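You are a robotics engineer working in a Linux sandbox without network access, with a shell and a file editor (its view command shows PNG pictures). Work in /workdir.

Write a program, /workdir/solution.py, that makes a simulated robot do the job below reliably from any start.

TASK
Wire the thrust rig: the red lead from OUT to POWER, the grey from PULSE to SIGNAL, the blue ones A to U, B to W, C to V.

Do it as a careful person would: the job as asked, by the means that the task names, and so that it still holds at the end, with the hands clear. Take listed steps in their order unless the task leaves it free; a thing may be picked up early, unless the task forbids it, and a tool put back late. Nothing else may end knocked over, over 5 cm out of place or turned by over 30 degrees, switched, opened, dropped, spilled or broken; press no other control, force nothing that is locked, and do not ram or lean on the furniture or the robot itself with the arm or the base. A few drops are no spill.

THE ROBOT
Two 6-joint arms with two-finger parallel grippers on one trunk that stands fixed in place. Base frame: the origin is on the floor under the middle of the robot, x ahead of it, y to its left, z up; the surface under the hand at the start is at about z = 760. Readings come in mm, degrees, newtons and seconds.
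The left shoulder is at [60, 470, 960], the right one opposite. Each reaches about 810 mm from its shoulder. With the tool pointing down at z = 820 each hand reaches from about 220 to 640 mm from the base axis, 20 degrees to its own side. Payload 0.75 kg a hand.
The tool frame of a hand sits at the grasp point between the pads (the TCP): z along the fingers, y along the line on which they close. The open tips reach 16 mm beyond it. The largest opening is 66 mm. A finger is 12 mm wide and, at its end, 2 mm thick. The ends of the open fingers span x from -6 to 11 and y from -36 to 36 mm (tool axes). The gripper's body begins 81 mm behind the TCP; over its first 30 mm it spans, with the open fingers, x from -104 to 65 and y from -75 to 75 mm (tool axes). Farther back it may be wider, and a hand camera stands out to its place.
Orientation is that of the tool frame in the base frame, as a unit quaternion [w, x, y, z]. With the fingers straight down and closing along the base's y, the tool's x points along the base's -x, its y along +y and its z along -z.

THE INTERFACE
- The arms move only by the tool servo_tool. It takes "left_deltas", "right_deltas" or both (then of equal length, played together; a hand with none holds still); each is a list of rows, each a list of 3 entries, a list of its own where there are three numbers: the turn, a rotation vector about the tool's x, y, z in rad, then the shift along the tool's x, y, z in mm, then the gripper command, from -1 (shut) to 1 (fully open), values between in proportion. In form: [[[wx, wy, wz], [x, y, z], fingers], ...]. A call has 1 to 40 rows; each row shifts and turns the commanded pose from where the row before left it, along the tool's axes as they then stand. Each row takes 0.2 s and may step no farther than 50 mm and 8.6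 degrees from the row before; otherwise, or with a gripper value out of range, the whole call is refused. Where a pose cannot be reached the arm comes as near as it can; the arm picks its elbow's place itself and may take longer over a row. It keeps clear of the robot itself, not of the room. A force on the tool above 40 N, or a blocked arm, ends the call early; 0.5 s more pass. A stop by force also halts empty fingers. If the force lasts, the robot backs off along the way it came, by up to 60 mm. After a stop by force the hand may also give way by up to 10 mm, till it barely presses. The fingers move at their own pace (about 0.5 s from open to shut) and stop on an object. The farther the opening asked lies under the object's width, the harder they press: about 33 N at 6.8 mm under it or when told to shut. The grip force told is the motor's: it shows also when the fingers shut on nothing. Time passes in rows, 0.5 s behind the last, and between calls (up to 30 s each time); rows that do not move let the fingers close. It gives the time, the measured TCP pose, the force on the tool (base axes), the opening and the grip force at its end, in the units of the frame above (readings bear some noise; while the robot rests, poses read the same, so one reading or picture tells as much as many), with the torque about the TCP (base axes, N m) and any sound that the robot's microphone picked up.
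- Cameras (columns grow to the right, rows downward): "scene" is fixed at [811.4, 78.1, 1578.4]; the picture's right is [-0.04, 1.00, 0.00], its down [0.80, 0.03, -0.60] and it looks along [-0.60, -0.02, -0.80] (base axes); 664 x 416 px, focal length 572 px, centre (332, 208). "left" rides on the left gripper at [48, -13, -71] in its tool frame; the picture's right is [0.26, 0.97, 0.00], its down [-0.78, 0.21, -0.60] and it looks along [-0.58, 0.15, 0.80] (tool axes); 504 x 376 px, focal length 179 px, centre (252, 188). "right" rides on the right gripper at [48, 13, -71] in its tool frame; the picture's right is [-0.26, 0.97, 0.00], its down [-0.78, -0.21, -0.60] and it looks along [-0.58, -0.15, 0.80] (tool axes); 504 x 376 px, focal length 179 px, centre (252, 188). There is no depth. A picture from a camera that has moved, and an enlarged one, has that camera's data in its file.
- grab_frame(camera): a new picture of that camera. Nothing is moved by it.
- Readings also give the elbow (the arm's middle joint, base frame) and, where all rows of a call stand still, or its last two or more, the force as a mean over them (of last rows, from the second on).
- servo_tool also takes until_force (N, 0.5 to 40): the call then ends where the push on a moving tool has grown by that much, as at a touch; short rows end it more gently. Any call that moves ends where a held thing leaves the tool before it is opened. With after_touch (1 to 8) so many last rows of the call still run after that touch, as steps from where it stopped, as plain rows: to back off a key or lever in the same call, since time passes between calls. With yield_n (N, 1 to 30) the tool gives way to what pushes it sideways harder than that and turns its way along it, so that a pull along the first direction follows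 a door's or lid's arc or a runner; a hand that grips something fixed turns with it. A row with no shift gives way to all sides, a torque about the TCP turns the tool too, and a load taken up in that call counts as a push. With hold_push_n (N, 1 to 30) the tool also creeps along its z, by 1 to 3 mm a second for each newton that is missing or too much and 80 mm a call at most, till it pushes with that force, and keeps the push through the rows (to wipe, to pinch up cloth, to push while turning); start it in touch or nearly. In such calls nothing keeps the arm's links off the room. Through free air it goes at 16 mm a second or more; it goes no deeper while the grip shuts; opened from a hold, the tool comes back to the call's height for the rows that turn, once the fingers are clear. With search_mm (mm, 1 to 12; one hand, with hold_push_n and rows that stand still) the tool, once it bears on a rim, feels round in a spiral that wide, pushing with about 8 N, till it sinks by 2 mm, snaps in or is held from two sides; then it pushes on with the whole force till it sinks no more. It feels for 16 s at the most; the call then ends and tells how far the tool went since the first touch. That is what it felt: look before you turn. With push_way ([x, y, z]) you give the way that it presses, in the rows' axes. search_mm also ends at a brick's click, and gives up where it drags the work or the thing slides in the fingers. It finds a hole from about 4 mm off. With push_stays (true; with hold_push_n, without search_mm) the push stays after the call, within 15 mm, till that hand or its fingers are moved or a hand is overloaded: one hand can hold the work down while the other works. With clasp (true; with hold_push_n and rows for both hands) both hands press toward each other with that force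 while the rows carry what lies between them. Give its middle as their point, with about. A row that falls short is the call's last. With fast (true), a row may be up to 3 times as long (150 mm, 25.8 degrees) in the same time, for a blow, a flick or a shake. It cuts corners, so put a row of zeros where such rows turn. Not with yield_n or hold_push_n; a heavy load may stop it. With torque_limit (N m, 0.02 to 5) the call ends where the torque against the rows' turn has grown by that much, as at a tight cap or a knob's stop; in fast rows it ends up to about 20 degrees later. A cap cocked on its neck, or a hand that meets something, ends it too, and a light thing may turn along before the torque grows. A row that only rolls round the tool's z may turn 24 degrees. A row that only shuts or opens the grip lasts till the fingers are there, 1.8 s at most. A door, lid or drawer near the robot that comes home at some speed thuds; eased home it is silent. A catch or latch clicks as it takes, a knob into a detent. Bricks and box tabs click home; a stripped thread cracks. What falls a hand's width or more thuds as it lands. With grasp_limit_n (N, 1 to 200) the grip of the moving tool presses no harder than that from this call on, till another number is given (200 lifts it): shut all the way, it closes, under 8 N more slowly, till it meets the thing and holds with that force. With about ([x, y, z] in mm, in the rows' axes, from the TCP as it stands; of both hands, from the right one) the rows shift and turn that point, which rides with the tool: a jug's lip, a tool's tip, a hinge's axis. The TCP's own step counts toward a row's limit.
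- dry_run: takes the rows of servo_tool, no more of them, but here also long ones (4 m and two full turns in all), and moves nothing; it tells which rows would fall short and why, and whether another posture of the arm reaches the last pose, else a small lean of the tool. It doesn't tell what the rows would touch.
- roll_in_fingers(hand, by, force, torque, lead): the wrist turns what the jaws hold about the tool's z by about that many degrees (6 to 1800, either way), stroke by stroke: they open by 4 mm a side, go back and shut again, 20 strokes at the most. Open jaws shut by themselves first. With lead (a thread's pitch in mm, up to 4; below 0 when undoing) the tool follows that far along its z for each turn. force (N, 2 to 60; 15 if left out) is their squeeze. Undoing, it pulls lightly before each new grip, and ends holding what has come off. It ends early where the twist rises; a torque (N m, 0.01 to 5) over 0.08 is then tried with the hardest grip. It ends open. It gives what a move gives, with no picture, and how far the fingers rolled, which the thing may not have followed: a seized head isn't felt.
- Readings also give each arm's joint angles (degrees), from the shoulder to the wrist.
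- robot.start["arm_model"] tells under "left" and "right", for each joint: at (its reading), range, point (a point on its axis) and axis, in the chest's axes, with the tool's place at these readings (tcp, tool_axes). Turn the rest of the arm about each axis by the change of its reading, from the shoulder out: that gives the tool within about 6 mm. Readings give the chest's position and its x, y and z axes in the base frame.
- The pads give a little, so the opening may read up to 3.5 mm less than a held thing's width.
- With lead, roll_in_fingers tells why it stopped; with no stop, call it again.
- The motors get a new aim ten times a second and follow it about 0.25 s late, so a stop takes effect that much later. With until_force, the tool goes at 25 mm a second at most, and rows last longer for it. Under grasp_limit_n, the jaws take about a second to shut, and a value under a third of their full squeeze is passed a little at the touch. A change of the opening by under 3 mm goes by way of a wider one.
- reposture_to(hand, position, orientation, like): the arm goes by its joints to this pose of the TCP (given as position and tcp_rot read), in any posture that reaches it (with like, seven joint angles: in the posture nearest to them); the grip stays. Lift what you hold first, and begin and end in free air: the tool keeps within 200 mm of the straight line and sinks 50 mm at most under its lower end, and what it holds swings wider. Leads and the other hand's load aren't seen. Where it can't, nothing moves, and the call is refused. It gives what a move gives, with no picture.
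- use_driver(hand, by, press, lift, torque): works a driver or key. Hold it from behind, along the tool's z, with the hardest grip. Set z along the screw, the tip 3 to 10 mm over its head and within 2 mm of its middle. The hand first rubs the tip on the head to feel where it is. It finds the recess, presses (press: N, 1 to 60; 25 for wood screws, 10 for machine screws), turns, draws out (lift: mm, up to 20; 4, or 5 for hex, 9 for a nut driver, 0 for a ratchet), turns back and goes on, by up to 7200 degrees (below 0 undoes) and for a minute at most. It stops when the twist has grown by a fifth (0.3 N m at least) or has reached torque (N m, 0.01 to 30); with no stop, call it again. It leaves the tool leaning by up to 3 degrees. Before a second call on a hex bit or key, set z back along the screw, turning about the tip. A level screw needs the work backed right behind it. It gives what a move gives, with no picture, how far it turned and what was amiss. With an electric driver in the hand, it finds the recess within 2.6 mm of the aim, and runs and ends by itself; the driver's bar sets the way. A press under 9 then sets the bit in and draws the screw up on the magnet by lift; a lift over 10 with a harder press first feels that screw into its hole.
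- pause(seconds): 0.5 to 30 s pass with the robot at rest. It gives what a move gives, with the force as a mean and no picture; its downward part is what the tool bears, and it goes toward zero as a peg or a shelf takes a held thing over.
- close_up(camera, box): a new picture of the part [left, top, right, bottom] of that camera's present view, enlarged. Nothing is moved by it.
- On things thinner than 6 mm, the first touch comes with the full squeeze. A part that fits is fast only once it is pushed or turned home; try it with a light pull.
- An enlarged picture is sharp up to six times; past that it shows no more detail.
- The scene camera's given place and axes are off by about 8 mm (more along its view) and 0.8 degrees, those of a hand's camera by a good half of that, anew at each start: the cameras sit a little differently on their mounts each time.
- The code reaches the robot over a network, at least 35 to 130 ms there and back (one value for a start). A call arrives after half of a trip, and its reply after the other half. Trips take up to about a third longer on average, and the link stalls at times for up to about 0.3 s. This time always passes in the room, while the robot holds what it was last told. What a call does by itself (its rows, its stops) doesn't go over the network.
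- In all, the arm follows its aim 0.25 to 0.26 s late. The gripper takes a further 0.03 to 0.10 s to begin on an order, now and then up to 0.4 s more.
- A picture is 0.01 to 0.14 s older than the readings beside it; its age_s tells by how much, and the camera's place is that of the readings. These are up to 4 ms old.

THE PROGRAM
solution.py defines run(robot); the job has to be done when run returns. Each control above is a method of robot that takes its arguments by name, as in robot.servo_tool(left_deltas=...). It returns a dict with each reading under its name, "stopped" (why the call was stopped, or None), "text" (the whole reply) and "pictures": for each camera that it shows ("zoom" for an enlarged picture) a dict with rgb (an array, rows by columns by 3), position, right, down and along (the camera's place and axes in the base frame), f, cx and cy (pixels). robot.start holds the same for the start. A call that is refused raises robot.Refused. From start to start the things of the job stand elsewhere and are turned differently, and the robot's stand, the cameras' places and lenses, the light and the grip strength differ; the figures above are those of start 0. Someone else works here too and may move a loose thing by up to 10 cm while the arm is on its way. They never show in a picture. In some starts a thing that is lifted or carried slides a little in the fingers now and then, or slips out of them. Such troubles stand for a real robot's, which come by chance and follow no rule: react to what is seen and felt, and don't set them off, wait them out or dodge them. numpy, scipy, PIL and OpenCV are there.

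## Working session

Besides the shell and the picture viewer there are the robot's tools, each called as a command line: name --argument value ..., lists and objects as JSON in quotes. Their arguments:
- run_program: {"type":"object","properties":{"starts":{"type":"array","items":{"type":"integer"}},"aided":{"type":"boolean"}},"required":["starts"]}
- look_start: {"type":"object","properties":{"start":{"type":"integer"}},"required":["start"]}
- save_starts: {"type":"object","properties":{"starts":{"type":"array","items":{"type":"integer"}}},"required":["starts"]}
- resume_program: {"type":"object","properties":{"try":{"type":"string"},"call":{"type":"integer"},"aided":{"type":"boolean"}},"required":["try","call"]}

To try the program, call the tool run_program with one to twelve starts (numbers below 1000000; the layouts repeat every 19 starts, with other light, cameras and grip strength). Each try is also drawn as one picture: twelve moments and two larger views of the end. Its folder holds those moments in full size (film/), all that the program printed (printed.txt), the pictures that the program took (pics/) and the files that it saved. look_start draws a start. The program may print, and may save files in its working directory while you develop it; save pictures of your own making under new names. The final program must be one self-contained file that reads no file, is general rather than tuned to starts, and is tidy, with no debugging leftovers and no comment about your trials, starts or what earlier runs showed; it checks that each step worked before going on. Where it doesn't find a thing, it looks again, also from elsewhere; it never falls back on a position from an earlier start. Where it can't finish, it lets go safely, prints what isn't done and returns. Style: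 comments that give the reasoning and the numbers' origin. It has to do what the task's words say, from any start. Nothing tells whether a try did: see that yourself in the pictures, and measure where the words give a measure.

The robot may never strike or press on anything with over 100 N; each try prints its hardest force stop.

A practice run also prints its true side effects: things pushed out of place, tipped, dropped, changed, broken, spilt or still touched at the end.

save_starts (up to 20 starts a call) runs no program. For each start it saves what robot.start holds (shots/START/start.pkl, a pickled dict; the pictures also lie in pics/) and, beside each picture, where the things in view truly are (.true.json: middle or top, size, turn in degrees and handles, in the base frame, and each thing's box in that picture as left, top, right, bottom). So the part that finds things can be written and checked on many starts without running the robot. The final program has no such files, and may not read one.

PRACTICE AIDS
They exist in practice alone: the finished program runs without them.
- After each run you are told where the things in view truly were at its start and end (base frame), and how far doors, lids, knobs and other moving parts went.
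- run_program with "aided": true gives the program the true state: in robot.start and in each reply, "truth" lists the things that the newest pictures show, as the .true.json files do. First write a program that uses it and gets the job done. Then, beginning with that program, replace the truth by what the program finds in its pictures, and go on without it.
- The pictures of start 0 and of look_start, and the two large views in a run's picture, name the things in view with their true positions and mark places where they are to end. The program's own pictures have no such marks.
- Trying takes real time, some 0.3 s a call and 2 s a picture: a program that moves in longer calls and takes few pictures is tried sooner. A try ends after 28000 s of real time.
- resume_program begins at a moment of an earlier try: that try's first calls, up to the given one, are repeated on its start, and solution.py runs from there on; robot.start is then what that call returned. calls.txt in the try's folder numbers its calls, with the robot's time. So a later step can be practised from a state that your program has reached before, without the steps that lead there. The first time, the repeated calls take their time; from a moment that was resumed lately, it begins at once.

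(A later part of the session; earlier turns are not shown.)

run_program --starts '[3,6,9,13,14,18]'

```text
start 3: the program ran to its end; ended at 353 s after 282 calls; force stops 0; side effects: none; picture: runs/014_start3/film.png
truly, at the start (base frame, mm): red rig lead middle [429.0, 234.0, 762.0]; red rig plug middle [451.0, 331.0, 766.0], turned 77.0 degrees; red rig plug middle [490.0, 320.0, 766.0], turned -5.0 degrees; grey rig lead middle [326.0, 179.0, 762.0]; grey rig plug middle [302.0, 283.0, 766.0], turned 77.0 degrees; grey rig plug middle [342.0, 285.0, 766.0], turned 104.0 degrees; blue rig lead middle [407.0, -106.0, 762.0]; blue rig plug middle [384.0, -12.0, 766.0], turned 74.0 degrees; blue rig plug middle [424.0, -9.0, 766.0], turned 33.0 degrees; blue rig lead middle [441.0, -265.0, 762.0]; blue rig plug middle [397.0, -169.0, 766.0], turned 70.0 degrees; blue rig plug middle [435.0, -160.0, 766.0], turned 144.0 degrees; blue rig lead middle [352.0, -188.0, 762.0]; blue rig plug middle [311.0, -90.0, 766.0], turned 84.0 degrees; blue rig plug middle [351.0, -82.0, 766.0], turned -15.0 degrees; sponge middle [625.0, -25.0, 769.0]
truly, at the end (base frame, mm): red rig lead middle [402.0, 97.0, 774.0]; red rig plug middle [410.0, 154.0, 766.0], turned 22.0 degrees; red rig plug middle [375.0, 219.0, 767.0], turned 83.0 degrees; grey rig lead middle [345.0, 408.0, 765.0]; grey rig plug middle [386.0, 302.0, 766.0], turned -12.0 degrees; grey rig plug middle [304.0, 306.0, 766.0], turned -176.0 degrees; blue rig lead middle [411.0, -423.0, 764.0]; blue rig plug middle [417.0, -326.0, 766.0], turned -159.0 degrees; blue rig plug middle [468.0, -335.0, 767.0], turned -114.0 degrees; blue rig lead middle [421.0, -396.0, 763.0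]; blue rig plug middle [382.0, -298.0, 782.0], turned 75.0 degrees; blue rig plug middle [446.0, -290.0, 766.0], turned 135.0 degrees; blue rig lead middle [341.0, -395.0, 762.0]; blue rig plug middle [335.0, -295.0, 766.0], turned -35.0 degrees; blue rig plug middle [390.0, -292.0, 766.0], turned 24.0 degrees; fourth propeller nut middle [605.0, 378.0, 869.0], turned -90.0 degrees
truly, parts that move: fourth motor turns from 0 (shut) to 360 (open) degrees: 0 at the start, 0 to 0 on the way, 0 at the end; transmitter bind button slides from 0 (shut) to 2 (open) mm: -0 at the start, -0 to -0 on the way, -0 at the end

start 6: the program ran to its end; ended at 354 s after 282 calls; force stops 0; side effects: none; picture: runs/014_start6/film.png
truly, at the start (base frame, mm): red rig lead middle [417.0, 243.0, 762.0]; red rig plug middle [388.0, 343.0, 766.0], turned 115.0 degrees; red rig plug middle [428.0, 346.0, 766.0], turned 83.0 degrees; grey rig lead middle [295.0, 160.0, 762.0]; grey rig plug middle [331.0, 261.0, 766.0], turned 30.0 degrees; grey rig plug middle [366.0, 240.0, 766.0], turned 38.0 degrees; blue rig lead middle [394.0, -76.0, 772.0]; blue rig plug middle [358.0, 1.0, 766.0], turned 91.0 degrees; blue rig plug middle [397.0, -7.0, 766.0], turned 135.0 degrees; blue rig lead middle [407.0, -210.0, 762.0]; blue rig plug middle [385.0, -106.0, 766.0], turned 71.0 degrees; blue rig plug middle [425.0, -106.0, 766.0], turned 95.0 degrees; blue rig lead middle [305.0, -156.0, 762.0]; blue rig plug middle [313.0, -50.0, 766.0], turned 57.0 degrees; blue rig plug middle [351.0, -61.0, 766.0], turned 67.0 degrees
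truly, at the end (base frame, mm): red rig lead middle [400.0, 181.0, 762.0]; red rig plug middle [368.0, 284.0, 766.0], turned 96.0 degrees; red rig plug middle [429.0, 282.0, 766.0], turned 95.0 degrees; grey rig lead middle [344.0, 513.0, 763.0]; grey rig plug middle [345.0, 429.0, 767.0], turned 83.0 degrees; grey rig plug middle [365.0, 396.0, 766.0], turned -95.0 degrees; blue rig lead middle [320.0, -349.0, 771.0]; blue rig plug middle [346.0, -249.0, 766.0], turned 51.0 degrees; blue rig plug middle [406.0, -340.0, 769.0], turned -6.0 degrees; blue rig lead middle [438.0, -347.0, 762.0]; blue rig plug middle [395.0, -241.0, 766.0], turned 142.0 degrees; blue rig plug middle [461.0, -247.0, 766.0], turned -94.0 degrees; blue rig lead middle [396.0, -217.0, 768.0]; blue rig plug middle [382.0, -133.0, 768.0], turned -112.0 degrees; blue rig plug middle [352.0, -116.0, 766.0], turned 147.0 degrees; fourth propeller nut middle [605.0, 428.0, 869.0], turned -90.0 degrees
truly, parts that move: transmitter bind button slides from 0 (shut) to 2 (open) mm: -0 at the start, -0 to -0 on the way, -0 at the end; fourth motor turns from 0 (shut) to 360 (open) degrees: 0 at the start, 0 to 0 on the way, 0 at the end; throttle stick turns from -26 (shut) to 26 (open) degrees: -26 at the start, -26 to -26 on the way, -26 at the end; third motor turns from 0 (shut) to 360 (open) degrees: 0 at the start, 0 to 0 on the way, 0 at the end

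start 9: the program ran to its end; ended at 346 s after 272 calls; force stops 0; side effects: none; picture: runs/014_start9/film.png
truly, at the start (base frame, mm): red rig lead middle [441.0, 85.0, 762.0]; red rig plug middle [388.0, 168.0, 766.0], turned 143.0 degrees; red rig plug middle [421.0, 190.0, 766.0], turned 118.0 degrees; grey rig lead middle [295.0, 105.0, 762.0]; grey rig plug middle [304.0, 211.0, 766.0], turned 56.0 degrees; grey rig plug middle [343.0, 200.0, 766.0], turned 84.0 degrees; blue rig lead middle [406.0, -37.0, 762.0]; blue rig plug middle [362.0, 59.0, 766.0], turned 88.0 degrees; blue rig plug middle [401.0, 68.0, 766.0], turned 116.0 degrees; blue rig lead middle [402.0, -259.0, 762.0]; blue rig plug middle [390.0, -154.0, 766.0], turned 70.0 degrees; blue rig plug middle [430.0, -157.0, 766.0], turned 98.0 degrees; blue rig lead middle [294.0, -312.0, 762.0]; blue rig plug middle [323.0, -210.0, 766.0], turned 32.0 degrees; blue rig plug middle [359.0, -229.0, 766.0], turned 47.0 degrees; sponge middle [625.0, -25.0, 769.0]
truly, at the end (base frame, mm): red rig lead middle [387.0, 132.0, 762.0]; red rig plug middle [353.0, 221.0, 766.0], turned 20.0 degrees; red rig plug middle [391.0, 241.0, 766.0], turned 143.0 degrees; grey rig lead middle [335.0, 477.0, 779.0]; grey rig plug middle [351.0, 377.0, 768.0], turned 13.0 degrees; grey rig plug middle [331.0, 371.0, 766.0], turned 5.0 degrees; blue rig lead middle [381.0, -174.0, 770.0]; blue rig plug middle [370.0, -66.0, 766.0], turned 3.0 degrees; blue rig plug middle [405.0, -77.0, 766.0], turned -15.0 degrees; blue rig lead middle [419.0, -398.0, 764.0]; blue rig plug middle [369.0, -295.0, 766.0], turned 88.0 degrees; blue rig plug middle [388.0, -324.0, 769.0], turned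 -118.0 degrees; blue rig lead middle [330.0, -430.0, 762.0]; blue rig plug middle [338.0, -324.0, 766.0], turned 33.0 degrees; blue rig plug middle [354.0, -332.0, 766.0], turned 18.0 degrees; red arming switch middle [686.0, 229.0, 814.0], turned to -22.0 degrees (shut -22.0, open 22.0)
truly, parts that move: transmitter bind button slides from 0 (shut) to 2 (open) mm: -0 at the start, -0 to -0 on the way, -0 at the end; fourth motor turns from 0 (shut) to 360 (open) degrees: 0 at the start, 0 to 0 on the way, 0 at the end; red arming switch turns from -22 (shut) to 22 (open) degrees: -22 at the start, -22 to -22 on the way, -22 at the end

start 13: the program ran to its end; ended at 396 s after 392 calls; force stops 0; side effects: none; picture: runs/014_start13/film.png
truly, at the start (base frame, mm): red rig lead middle [410.0, 221.0, 763.0]; red rig plug middle [409.0, 292.0, 766.0], turned 121.0 degrees; red rig plug middle [443.0, 313.0, 766.0], turned 68.0 degrees; grey rig lead middle [308.0, 81.0, 762.0]; grey rig plug middle [263.0, 174.0, 766.0], turned 112.0 degrees; grey rig plug middle [300.0, 189.0, 766.0], turned 114.0 degrees; blue rig lead middle [386.0, -80.0, 762.0]; blue rig plug middle [337.0, 12.0, 766.0], turned 113.0 degrees; blue rig plug middle [375.0, 26.0, 766.0], turned 112.0 degrees; blue rig lead middle [324.0, -203.0, 767.0]; blue rig plug middle [273.0, -110.0, 766.0], turned 113.0 degrees; blue rig plug middle [312.0, -105.0, 766.0], turned 27.0 degrees; blue rig lead middle [269.0, -283.0, 762.0]; blue rig plug middle [287.0, -179.0, 766.0], turned 57.0 degrees; blue rig plug middle [325.0, -193.0, 766.0], turned 14.0 degrees; fourth propeller nut middle [555.0, 328.0, 869.0], turned -90.0 degrees
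truly, at the end (base frame, mm): red rig lead middle [410.0, 221.0, 763.0]; red rig plug middle [409.0, 292.0, 766.0], turned 121.0 degrees; red rig plug middle [443.0, 313.0, 766.0], turned 68.0 degrees; grey rig lead middle [291.0, 368.0, 766.0]; grey rig plug middle [346.0, 250.0, 766.0], turned -8.0 degrees; grey rig plug middle [282.0, 293.0, 766.0], turned -168.0 degrees; blue rig lead middle [371.0, -447.0, 762.0]; blue rig plug middle [336.0, -346.0, 766.0], turned 89.0 degrees; blue rig plug middle [370.0, -347.0, 766.0], turned -142.0 degrees; blue rig lead middle [325.0, -208.0, 765.0]; blue rig plug middle [276.0, -118.0, 766.0], turned 11.0 degrees; blue rig plug middle [312.0, -106.0, 766.0], turned 17.0 degrees; blue rig lead middle [294.0, -514.0, 776.0]; blue rig plug middle [289.0, -423.0, 768.0], turned -173.0 degrees; blue rig plug middle [308.0, -401.0, 766.0], turned -179.0 degrees; fourth propeller nut middle [555.0, 328.0, 869.0], turned -90.0 degrees
truly, parts that move: transmitter bind button slides from 0 (shut) to 2 (open) mm: -0 at the start, -0 to -0 on the way, -0 at the end; fourth motor turns from 0 (shut) to 360 (open) degrees: 0 at the start, 0 to 0 on the way, 0 at the end; red arming switch turns from -22 (shut) to 22 (open) degrees: -22 at the start, -22 to -22 on the way, -22 at the end; flux remover spray trigger turns from 0 (shut) to 20 (open) degrees: -0 at the start, -0 to -0 on the way, -0 at the end

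start 14: the program ran to its end; ended at 218 s after 177 calls; force stops 0; side effects: none; picture: runs/014_start14/film.png
truly, at the start (base frame, mm): red rig lead middle [542.0, 258.0, 811.0]; red rig plug middle [498.0, 307.0, 766.0], turned 86.0 degrees; red rig plug middle [535.0, 322.0, 766.0], turned 155.0 degrees; grey rig lead middle [421.0, 173.0, 762.0]; grey rig plug middle [356.0, 257.0, 766.0], turned 102.0 degrees; grey rig plug middle [392.0, 275.0, 766.0], turned 129.0 degrees; blue rig lead middle [448.0, -101.0, 762.0]; blue rig plug middle [389.0, -26.0, 766.0], turned 162.0 degrees; blue rig plug middle [425.0, -9.0, 766.0], turned 75.0 degrees; blue rig lead middle [474.0, -254.0, 762.0]; blue rig plug middle [444.0, -152.0, 766.0], turned 74.0 degrees; blue rig plug middle [484.0, -149.0, 766.0], turned 134.0 degrees; blue rig lead middle [343.0, -237.0, 762.0]; blue rig plug middle [367.0, -134.0, 766.0], turned 35.0 degrees; blue rig plug middle [404.0, -151.0, 766.0], turned 56.0 degrees
truly, at the end (base frame, mm): red rig lead middle [542.0, 258.0, 811.0]; red rig plug middle [498.0, 307.0, 766.0], turned 86.0 degrees; red rig plug middle [535.0, 322.0, 766.0], turned 155.0 degrees; grey rig lead middle [394.0, 404.0, 762.0]; grey rig plug middle [427.0, 296.0, 766.0], turned -92.0 degrees; grey rig plug middle [357.0, 305.0, 766.0], turned -17.0 degrees; blue rig lead middle [447.0, -102.0, 762.0]; blue rig plug middle [389.0, -26.0, 766.0], turned 93.0 degrees; blue rig plug middle [425.0, -9.0, 766.0], turned 123.0 degrees; blue rig lead middle [470.0, -396.0, 762.0]; blue rig plug middle [439.0, -291.0, 766.0], turned 105.0 degrees; blue rig plug middle [461.0, -299.0, 766.0], turned -84.0 degrees; blue rig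 lead middle [405.0, -482.0, 774.0]; blue rig plug middle [385.0, -389.0, 768.0], turned -160.0 degrees; blue rig plug middle [398.0, -374.0, 766.0], turned -169.0 degrees; fourth propeller nut middle [655.0, 378.0, 869.0], turned -90.0 degrees
truly, parts that move: transmitter bind button slides from 0 (shut) to 2 (open) mm: -0 at the start, -0 to -0 on the way, -0 at the end; fourth motor turns from 0 (shut) to 360 (open) degrees: 0 at the start, 0 to 0 on the way, 0 at the end; flux remover spray trigger turns from 0 (shut) to 20 (open) degrees: -0 at the start, -0 to -0 on the way, -0 at the end

start 18: the program ran to its end; ended at 184 s after 142 calls; force stops 0; side effects: none; picture: runs/014_start18/film.png
truly, at the start (base frame, mm): red rig lead middle [426.0, 241.0, 762.0]; red rig plug middle [406.0, 343.0, 766.0], turned 109.0 degrees; red rig plug middle [446.0, 343.0, 766.0], turned 78.0 degrees; grey rig lead middle [319.0, 184.0, 762.0]; grey rig plug middle [305.0, 290.0, 766.0], turned 72.0 degrees; grey rig plug middle [345.0, 288.0, 766.0], turned 99.0 degrees; blue rig lead middle [430.0, -110.0, 762.0]; blue rig plug middle [379.0, -17.0, 766.0], turned 93.0 degrees; blue rig plug middle [417.0, -5.0, 766.0], turned 120.0 degrees; blue rig lead middle [375.0, -283.0, 762.0]; blue rig plug middle [396.0, -179.0, 766.0], turned 52.0 degrees; blue rig plug middle [433.0, -195.0, 766.0], turned 73.0 degrees; blue rig lead middle [331.0, -218.0, 762.0]; blue rig plug middle [313.0, -114.0, 766.0], turned 73.0 degrees; blue rig plug middle [353.0, -114.0, 766.0], turned 97.0 degrees; fourth propeller nut middle [605.0, 378.0, 869.0], turned -90.0 degrees
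truly, at the end (base frame, mm): red rig lead middle [426.0, 241.0, 762.0]; red rig plug middle [406.0, 343.0, 766.0], turned 109.0 degrees; red rig plug middle [446.0, 343.0, 766.0], turned 78.0 degrees; grey rig lead middle [345.0, 405.0, 762.0]; grey rig plug middle [383.0, 300.0, 766.0], turned -116.0 degrees; grey rig plug middle [305.0, 302.0, 766.0], turned -64.0 degrees; blue rig lead middle [430.0, -110.0, 762.0]; blue rig plug middle [379.0, -17.0, 766.0], turned 93.0 degrees; blue rig plug middle [417.0, -5.0, 766.0], turned 120.0 degrees; blue rig lead middle [374.0, -282.0, 762.0]; blue rig plug middle [396.0, -179.0, 766.0], turned 59.0 degrees; blue rig plug middle [433.0, -195.0, 766.0], turned 64.0 degrees; blue rig lead middle [419.0, -395.0, 763.0]; blue rig plug middle [394.0, -291.0, 770.0], turned 165.0 degrees; blue rig plug middle [415.0, -296.0, 766.0], turned 8.0 degrees; fourth propeller nut middle [605.0, 378.0, 869.0], turned -90.0 degrees
truly, parts that move: fourth motor turns from 0 (shut) to 360 (open) degrees: 0 at the start, 0 to 0 on the way, 0 at the end; transmitter bind button slides from 0 (shut) to 2 (open) mm: -0 at the start, -0 to -0 on the way, -0 at the end
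```

```bash
cd /workdir && ls && wc -l src/*.py
```

```text
build.py
ed.py
exp
lg.sh
lib.py
mont.py
nv.py
old
pics
pl.py
runs
shots
solution.py
src
start0
sv.py
v
viz.py
    36 src/05_dbg.py
    63 src/10_head.py
   300 src/20_arm.py
   203 src/30_rig.py
   190 src/40_plug.py
    78 src/50_room.py
   249 src/60_survey.py
   220 src/70_plan.py
   166 src/75_order.py
   411 src/80_job.py
  1916 total
```

```bash
cd /workdir && cat src/10_head.py src/20_arm.py
```

```text
"""Wire the thrust rig with two soft, poorly calibrated arms.

Units are mm, N and radians unless a name or comment says degrees.
"""
import collections
import contextlib
import functools
import itertools

import cv2
import numpy as np
from scipy import ndimage, sparse
from scipy.sparse import csgraph
from scipy.spatial import cKDTree
from scipy.spatial.transform import Rotation

DEG = np.pi / 180
UP = np.array([0.0, 0.0, 1.0])
TABLE_Z = 760.0

# The rig, measured in rectified pictures: four boxes screwed down in one row, their fronts in one
# plane. Each socket: its colour and its place along the row, leftwards from A.
SOCKETS = {
    "OUT": ("red", 245.0), "PULSE": ("grey", 155.0), "POWER": ("red", 84.0), "SIGNAL": ("grey", 42.0),
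    "A": ("blue", 0.0), "B": ("blue", -42.0), "C": ("blue", -84.0),
    "U": ("blue", -151.0), "V": ("blue", -195.0), "W": ("blue", -239.0),
}
LEADS = (("OUT", "POWER"), ("PULSE", "SIGNAL"), ("A", "U"), ("B", "W"), ("C", "V"))  # left socket first
SOCKET_HEIGHT = 35.0
RING_RADIUS = 8.2
HOLE_RADIUS = 3.3


class Trouble(Exception):
    """A step did not work; the message says what was seen."""


def unit(v):
    v = np.asarray(v, float)
    return v / np.maximum(np.linalg.norm(v, axis=-1, keepdims=True), 1e-12)


def turn(vector):
    """The matrix of a rotation vector."""
    return cv2.Rodrigues(np.asarray(vector, float))[0]


def turn_vector(matrix):
    return cv2.Rodrigues(matrix)[0].ravel()


def cross(a, b):
    """np.cross without its overhead, which would dominate the kinematics."""
    return a[..., [1, 2, 0]] * b[..., [2, 0, 1]] - a[..., [2, 0, 1]] * b[..., [1, 2, 0]]


def wrap(angle):
    return (angle + np.pi) % (2 * np.pi) - np.pi


def hand_axes(yaw, pitch, roll=0.0):
    """Tool axes of a hand whose camera looks towards yaw, its fingers pitched that way from straight down."""
    return turn(UP * yaw) @ turn([roll, 0, 0]) @ turn([0, -pitch, 0]) @ np.diag([-1.0, 1.0, -1.0])
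# ---------------------------------------------------------------------------------------------------
# Arms
# ---------------------------------------------------------------------------------------------------

JOINTS = [0, 1, 3, 4, 5, 6]  # the third of the seven readings is a dummy
LEVER = np.array([480.0, 500.0, 480.0, 170.0, 200.0, 60.0])  # mm that a held pin moves per radian
FINGER_CORNER = np.array([9.4, 0.0, 16.0])  # of a shut finger's tip, on the camera's side (tool frame)

# What is unknown of an arm, as standard deviations: six joint offsets, six sags (per N m of weight),
# six backlashes (taken up by the weight), the camera's shift and turn on its mount, its focal length.
ARM_SPREAD = np.r_[np.array([0.6, 0.6, 0.6, 2.5, 2.5, 2.5]) * DEG,
                   np.array([1e-3, 0.05, 0.05, 0.3, 0.3, 0.3]) * DEG,
                   np.array([1e-3, 1e-3, 1e-3, 0.1, 0.1, 0.15]) * DEG,
                   [5.0] * 3, [0.4 * DEG] * 3, 0.001]
STIFFNESS = np.array([150e3, 270e3, 380e3, 63e3, 165e3, 60e3])  # N mm per radian, from force against deflection


class Friction:
    """How far each joint's aim has to lead it before it moves, learnt from every move by a Kalman filter.
    The state: by what shift and turn the robot's aim differs from the one reckoned here (it takes only
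    steps and never tells their sum), then each joint's extra lead going backwards and going forwards."""

    def __init__(self, arm):
        self.arm = arm
        self.state = np.zeros(18)
        self.doubt = np.eye(18) * (0.2 * DEG) ** 2
        self.lose_aim()

    def lose_aim(self):
        self.state[:6] = self.doubt[:6] = self.doubt[:, :6] = 0
        self.doubt[:6, :6] = np.diag([6.0] * 3 + [0.8 * DEG] * 3) ** 2

    def model(self, q, way):
        """The usual lead of joints going this way (-1, 0 or 1 each), and what the state adds to it."""
        forwards = (1 + way) / 2
        lifting = 0.3 + 0.17 * self.arm.error_terms(q)[1, 1]  # the shoulder's friction grows with its load
        usual = forwards * [0.15, 0.65, 0.4, 0.15, 0.25, 0.2] - (1 - forwards) * [0.15, lifting, 0.45, 0.15, 0.25, 0.2]
        shifted = np.linalg.inv(self.arm.jacobian(q, np.array([350.0, self.arm.sign * 150, 850])))
        return usual * DEG, np.hstack([shifted, np.diag(1 - forwards), np.diag(forwards)])

    def lead(self, q, way):
        usual, design = self.model(q, way)
        return usual + design @ self.state

    def learn(self, way, distance, noise):
        """After a move of so many mm through free air. A joint that stood still tells little."""
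        usual, design = self.model(self.arm.q, way)
        self.doubt[6:, 6:] += np.kron([[1, 0.3], [0.3, 1]], np.eye(6)) * (0.13 * DEG) ** 2 * (distance + 15) / 200
        spread = design @ self.doubt @ design.T + np.diag(np.where(way, noise, 0.25 * DEG) ** 2)
        gain = self.doubt @ design.T @ np.linalg.inv(spread)
        self.state += gain @ (self.arm.aim - self.arm.q - usual - design @ self.state)
        self.doubt -= gain @ design @ self.doubt


class Arm:
    """One arm: its kinematics as read, its calibration and the pose that it was last told to take."""

    def __init__(self, start, side):
        self.side = side
        self.sign = 1 if side == "left" else -1
        model = start["arm_model"][side]
        chest = np.array(start["chest position"], float)
        self.zero = np.radians(model["at"])[JOINTS]
        self.limits = np.radians(model["range"])[JOINTS]
        self.points = np.array(model["point"])[JOINTS] + chest
        self.axes = unit(np.array(model["axis"])[JOINTS])
        self.tcp = np.array(model["tcp"]) + chest
        self.tool = Rotation.from_matrix(np.array(model["tool_axes"]).T).as_matrix()
        place, axes = picture_pose(start["pictures"][side])
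        self.eye_place = self.tool.T @ (place - self.tcp)
        self.eye_axes = self.tool.T @ axes
        self.errors = np.zeros(len(ARM_SPREAD))
        self.friction = Friction(self)
        self.q = self.zero.copy()
        self.aim = self.zero.copy()
        self.read(start)
        self.opening = self.width

    def chain(self, q):
        """TCP, tool axes, and a point and the direction of each joint's axis."""
        axes, shift = np.eye(3), np.zeros(3)
        points, directions = np.empty((6, 3)), np.empty((6, 3))
        for j in range(6):
            points[j], directions[j] = axes @ self.points[j] + shift, axes @ self.axes[j]
            axes = axes @ turn(self.axes[j] * (q[j] - self.zero[j]))
            shift = points[j] - axes @ self.points[j]
        return axes @ self.tcp + shift, axes @ self.tool, points, directions

    def jacobian(self, q, point=None):
        tcp, _, points, directions = self.chain(q)
        return np.vstack([cross(directions, (tcp if point is None else point) - points).T, directions.T])

    def error_terms(self, q):
        """What offset, sag and backlash are multiplied by. The masses are rough; the fit scales them."""
        tcp, axes, points, directions = self.chain(q)
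        masses = ((1, 0.8, (points[1] + points[2]) / 2), (2, 0.7, (points[2] + points[4]) / 2),
                  (5, 1.0, tcp + axes @ [-10, 0, -120]))
        weight = sum(-0.0098 * mass * cross(directions, centre - points)[:, 2] * (np.arange(6) <= link)
                     for link, mass, centre in masses)
        return np.array([np.ones(6), weight, np.tanh(weight / [1, 1, 1, 0.1, 0.1, 0.02])])

    def true_joints(self, q):
        return q + (self.errors[:18].reshape(3, 6) * self.error_terms(q)).sum(0)

    def pose(self, q=None):
        """Where the tool truly is at these readings."""
        return self.chain(self.true_joints(self.q if q is None else q))[:2]

    def eye(self):
        """The camera's true pose in the tool frame."""
        return self.eye_place + self.errors[18:21], turn(self.errors[21:24]) @ self.eye_axes

    def unbent(self, place, axes, seed):
        """Joint angles of the ideal arm for a pose, in the seed's posture, and how far off they leave it."""
        q = seed.copy()
        for _ in range(40):
            tcp, now, points, directions = self.chain(q)
            miss = np.r_[place - tcp, 200 * turn_vector(axes @ now.T)]
            if np.abs(miss).max() < 0.01:
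                break
            jac = np.vstack([cross(directions, tcp - points).T, 200 * directions.T])
            step = np.linalg.solve(jac.T @ jac + 4 * np.eye(6), jac.T @ miss)
            q += step * min(1.0, 0.5 / np.abs(step).max())
        return q, np.abs(miss).max()

    def solve(self, place, axes):
        """Readings at which the tool truly has this pose, or None. The elbow stays up and the wrist bent
        down, and both stay away from straight, where the robot's own solver would lose the path."""
        place = np.asarray(place, float)
        out = place - 200 * axes[:, 2] - self.points[1]
        bearing = np.arctan2(out[1], out[0])
        yaw = np.arctan2(-axes[0, 1], axes[1, 1])
        seed = np.array([-self.sign * bearing, 0.3, 1.7, 0.0, 1.1, self.sign * wrap(yaw - bearing)])
        true, miss = self.unbent(place, axes, seed)
        true[5] = wrap(true[5])
        q = 2 * true - self.true_joints(true)
        q += true - self.true_joints(q)
        inside = np.all(q > self.limits[:, 0] + 4 * DEG) and np.all(q < self.limits[:, 1] - 4 * DEG)
        return q if miss < 0.05 and inside and q[2] > 32 * DEG and q[4] > 14 * DEG and abs(q[3]) < 110 * DEG else None

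    def read(self, reply):
        """Take a reply's readings. Angles come rounded to 0.1 degrees, which is 1 mm at the hand, so they
        are refined with the TCP's place, which comes to 0.1 mm."""
        q = np.radians(reply[self.side + "_joint angles"])[JOINTS]
        jac = self.jacobian(q)[:3]
        miss = np.array(reply[self.side + "_position"]) - self.chain(q)[0]
        self.q = q + jac.T @ np.linalg.solve(jac @ jac.T + 100.0 ** 2 * np.eye(3), miss)
        self.width = reply[self.side + "_width"]
        self.force = np.array(reply.get(self.side + "_mean force", reply[self.side + "_force"]), float)

    def steps(self, q_from, q_to, step):
        """Aims from one to the other, at most step mm and 7 degrees apart."""
        change = q_to - q_from
        speeds = np.array([self.jacobian(q_from + part * change) @ change for part in (0, 0.5, 1)])
        rows = max(np.linalg.norm(speeds[:, :3], axis=1).max() / step,
                   np.linalg.norm(speeds[:, 3:], axis=1).max() / (7 * DEG))
        return list(np.linspace(q_from, q_to, int(rows) + 2)[1:])

    def row(self, q_from, q_to):
        place, axes = self.chain(q_from)[:2]
        next_place, next_axes = self.chain(q_to)[:2]
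        return [turn_vector(axes.T @ next_axes).tolist(), (axes.T @ (next_place - place)).tolist(),
                float(np.clip(self.opening / 33.0 - 1, -1, 1))]


def picture_pose(picture):
    axes = np.column_stack([picture["right"], picture["down"], picture["along"]])
    return np.array(picture["position"], float), Rotation.from_matrix(axes).as_matrix()


class View:
    """A hand camera's picture with the camera's calibrated pose."""

    def __init__(self, arm, picture):
        self.arm = arm
        self.rgb = np.ascontiguousarray(picture["rgb"], np.uint8)
        self.nominal_f = picture["f"]
        self.centre = np.array([picture["cx"], picture["cy"]]) - 0.5  # pixel centres at whole numbers
        self.width = arm.width
        place, axes = picture_pose(picture)
        tool = axes @ arm.eye_axes.T
        self.q = arm.unbent(place - tool @ arm.eye_place, tool, arm.q)[0]
        self.locate()

    def locate(self):
        self.tcp, self.tool = self.arm.pose(self.q)
        place, axes = self.arm.eye()
        self.place, self.axes = self.tcp + self.tool @ place, self.tool @ axes
        self.f = self.nominal_f * (1 + self.arm.errors[24])

    def fingertip(self, side):
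        return self.tcp + self.tool @ (FINGER_CORNER + [0, side * self.width / 2, 0])

    def project(self, points):
        local = (np.asarray(points) - self.place) @ self.axes
        return local[..., :2] / np.maximum(local[..., 2:], 1e-3) * self.f + self.centre

    def rays(self, pixels):
        flat = (np.asarray(pixels, float) - self.centre) / self.f
        return unit(np.concatenate([flat, np.ones_like(flat[..., :1])], -1) @ self.axes.T)

    def inside(self, pixels, margin=0):
        return np.all((pixels >= margin) & (pixels <= np.array(self.rgb.shape[1::-1]) - 1 - margin), -1)

    def sample(self, points):
        """The colours seen at a two-dimensional array of points."""
        pixels = np.clip(self.project(points), -9999, 9999).astype(np.float32)
        return cv2.remap(self.rgb.astype(np.float32), pixels, None, cv2.INTER_LINEAR, borderMode=cv2.BORDER_REPLICATE)


class Body:
    """Both arms: moves given as joint angles, and pictures."""

    def __init__(self, robot):
        self.robot = robot
        self.left, self.right = self.arms = Arm(robot.start, "left"), Arm(robot.start, "right")
        self.lens = {arm: robot.start["pictures"][arm.side] for arm in self.arms}
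        self.heard = ""

    def other(self, arm):
        return self.right if arm is self.left else self.left

    def play(self, paths):
        """Run equally long lists of joint aims, a row each. Raises Trouble if a call ends early."""
        length = len(next(iter(paths.values())))
        for first in range(0, length, 40):
            rows = {}
            for arm, path in paths.items():
                aims = [arm.aim] + list(path[first:first + 40])
                rows[arm.side + "_deltas"] = [arm.row(a, b) for a, b in zip(aims, aims[1:])]
                arm.aim = np.array(aims[-1])
            short = self.servo(rows)
            if short:
                # The aim is now unknown, but an arm that has come to rest is within its friction of it.
                self.servo({arm.side + "_deltas": [arm.row(arm.q, arm.q)] * 2 for arm in paths})
                for arm in paths:
                    arm.aim = arm.q.copy()
                    arm.friction.lose_aim()
                raise Trouble("a move ended early: " + short)

    def servo(self, rows):
        """One call; returns why it fell short, if it did."""
        reply = self.robot.servo_tool(**rows)
        for arm in self.arms:
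            arm.read(reply)
        self.heard += str(reply.get("heard", ""))
        short = reply["stopped"] or next((key for key in reply if "out of reach" in key), None)
        log_reply(reply, short)  # DBG
        return short

    def move(self, goals, step=35.0, rest=1, free=True):
        """Go straight in joint space through each arm's list of goals, at most step mm a row. Each joint is
        aimed past its goal so that friction leaves it on it. free: the hand touches nothing at the end."""
        paths, ways, starts = {}, {}, {arm: arm.q.copy() for arm in goals}
        for arm, stations in goals.items():
            path, last = [arm.aim], arm.q
            for goal in np.atleast_2d(stations):
                ways[arm] = np.sign(goal - last) * (np.abs(goal - last) * LEVER > 0.15)
                if len(path) == 1:  # take up the slack first, so that all joints set off together
                    path += arm.steps(arm.aim, last + arm.friction.lead(last, ways[arm]), 35.0)
                path += arm.steps(path[-1], goal + arm.friction.lead(goal, ways[arm]), step)
                last = goal
            paths[arm] = path[1:]
        length = max(map(len, paths.values())) + rest
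        self.play({arm: path + path[-1:] * (length - len(path)) for arm, path in paths.items()})
        for arm in goals if free else ():
            distance = np.abs((arm.q - starts[arm]) * LEVER).max()
            arm.friction.learn(ways[arm], distance, (0.04 + 0.003 * min(step, distance)) * DEG)
            log(2, "moved", round(distance), (arm.jacobian(arm.q) @ (arm.q - np.atleast_2d(goals[arm])[-1]))[:3], (arm.q - np.atleast_2d(goals[arm])[-1]) / DEG, ways[arm].astype(int))  # DBG

    def grip(self, arm, opening):
        """Work the fingers with the joints eased off, so that the hand neither creeps nor springs."""
        eased = arm.q + arm.friction.lead(arm.q, np.zeros(6))
        self.play({arm: arm.steps(arm.aim, eased, 35.0)})
        arm.opening = opening
        self.play({arm: [eased] * 3})

    def look(self, arm, points=None, margin=0.0):
        """A picture; given points, enlarged to show just them and margin mm around."""
        if points is None:
            return View(arm, self.robot.grab_frame(camera=arm.side)["pictures"][arm.side])
        lens = self.lens[arm]
        size = np.array(lens["rgb"].shape[1::-1], float)
        (tcp, tool), (place, axes) = arm.pose(), arm.eye()
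        local = (np.atleast_2d(points) - tcp - tool @ place) @ tool @ axes
        depth = np.maximum(local[:, 2:], 10.0)
        pixels = local[:, :2] / depth * lens["f"] + [lens["cx"], lens["cy"]]
        pad = margin * lens["f"] * np.linalg.norm(local, axis=1, keepdims=True) / depth ** 2
        low, high = np.clip((pixels - pad).min(0), 0, size), np.clip((pixels + pad).max(0), 0, size)
        half = size / 2 * np.clip(((high - low) / size).max(), 1 / 6, 1)  # sharp up to six times
        middle = np.clip((low + high) / 2, half, size - half)
        box = np.round(np.r_[middle - half, middle + half]).astype(int).tolist()
        return View(arm, self.robot.close_up(camera=arm.side, box=box)["pictures"]["zoom"])

    def look_ahead(self, arm):
        """The upper half of the view, which the fingers leave free, enlarged twice in two pictures."""
        height, width = (side // 2 for side in self.lens[arm]["rgb"].shape[:2])
        parts = [self.robot.close_up(camera=arm.side, box=[left, 0, left + width, height])["pictures"]["zoom"]
                 for left in (0, width)]
        return View(arm, dict(parts[0], rgb=np.hstack([part["rgb"] for part in parts])))
```

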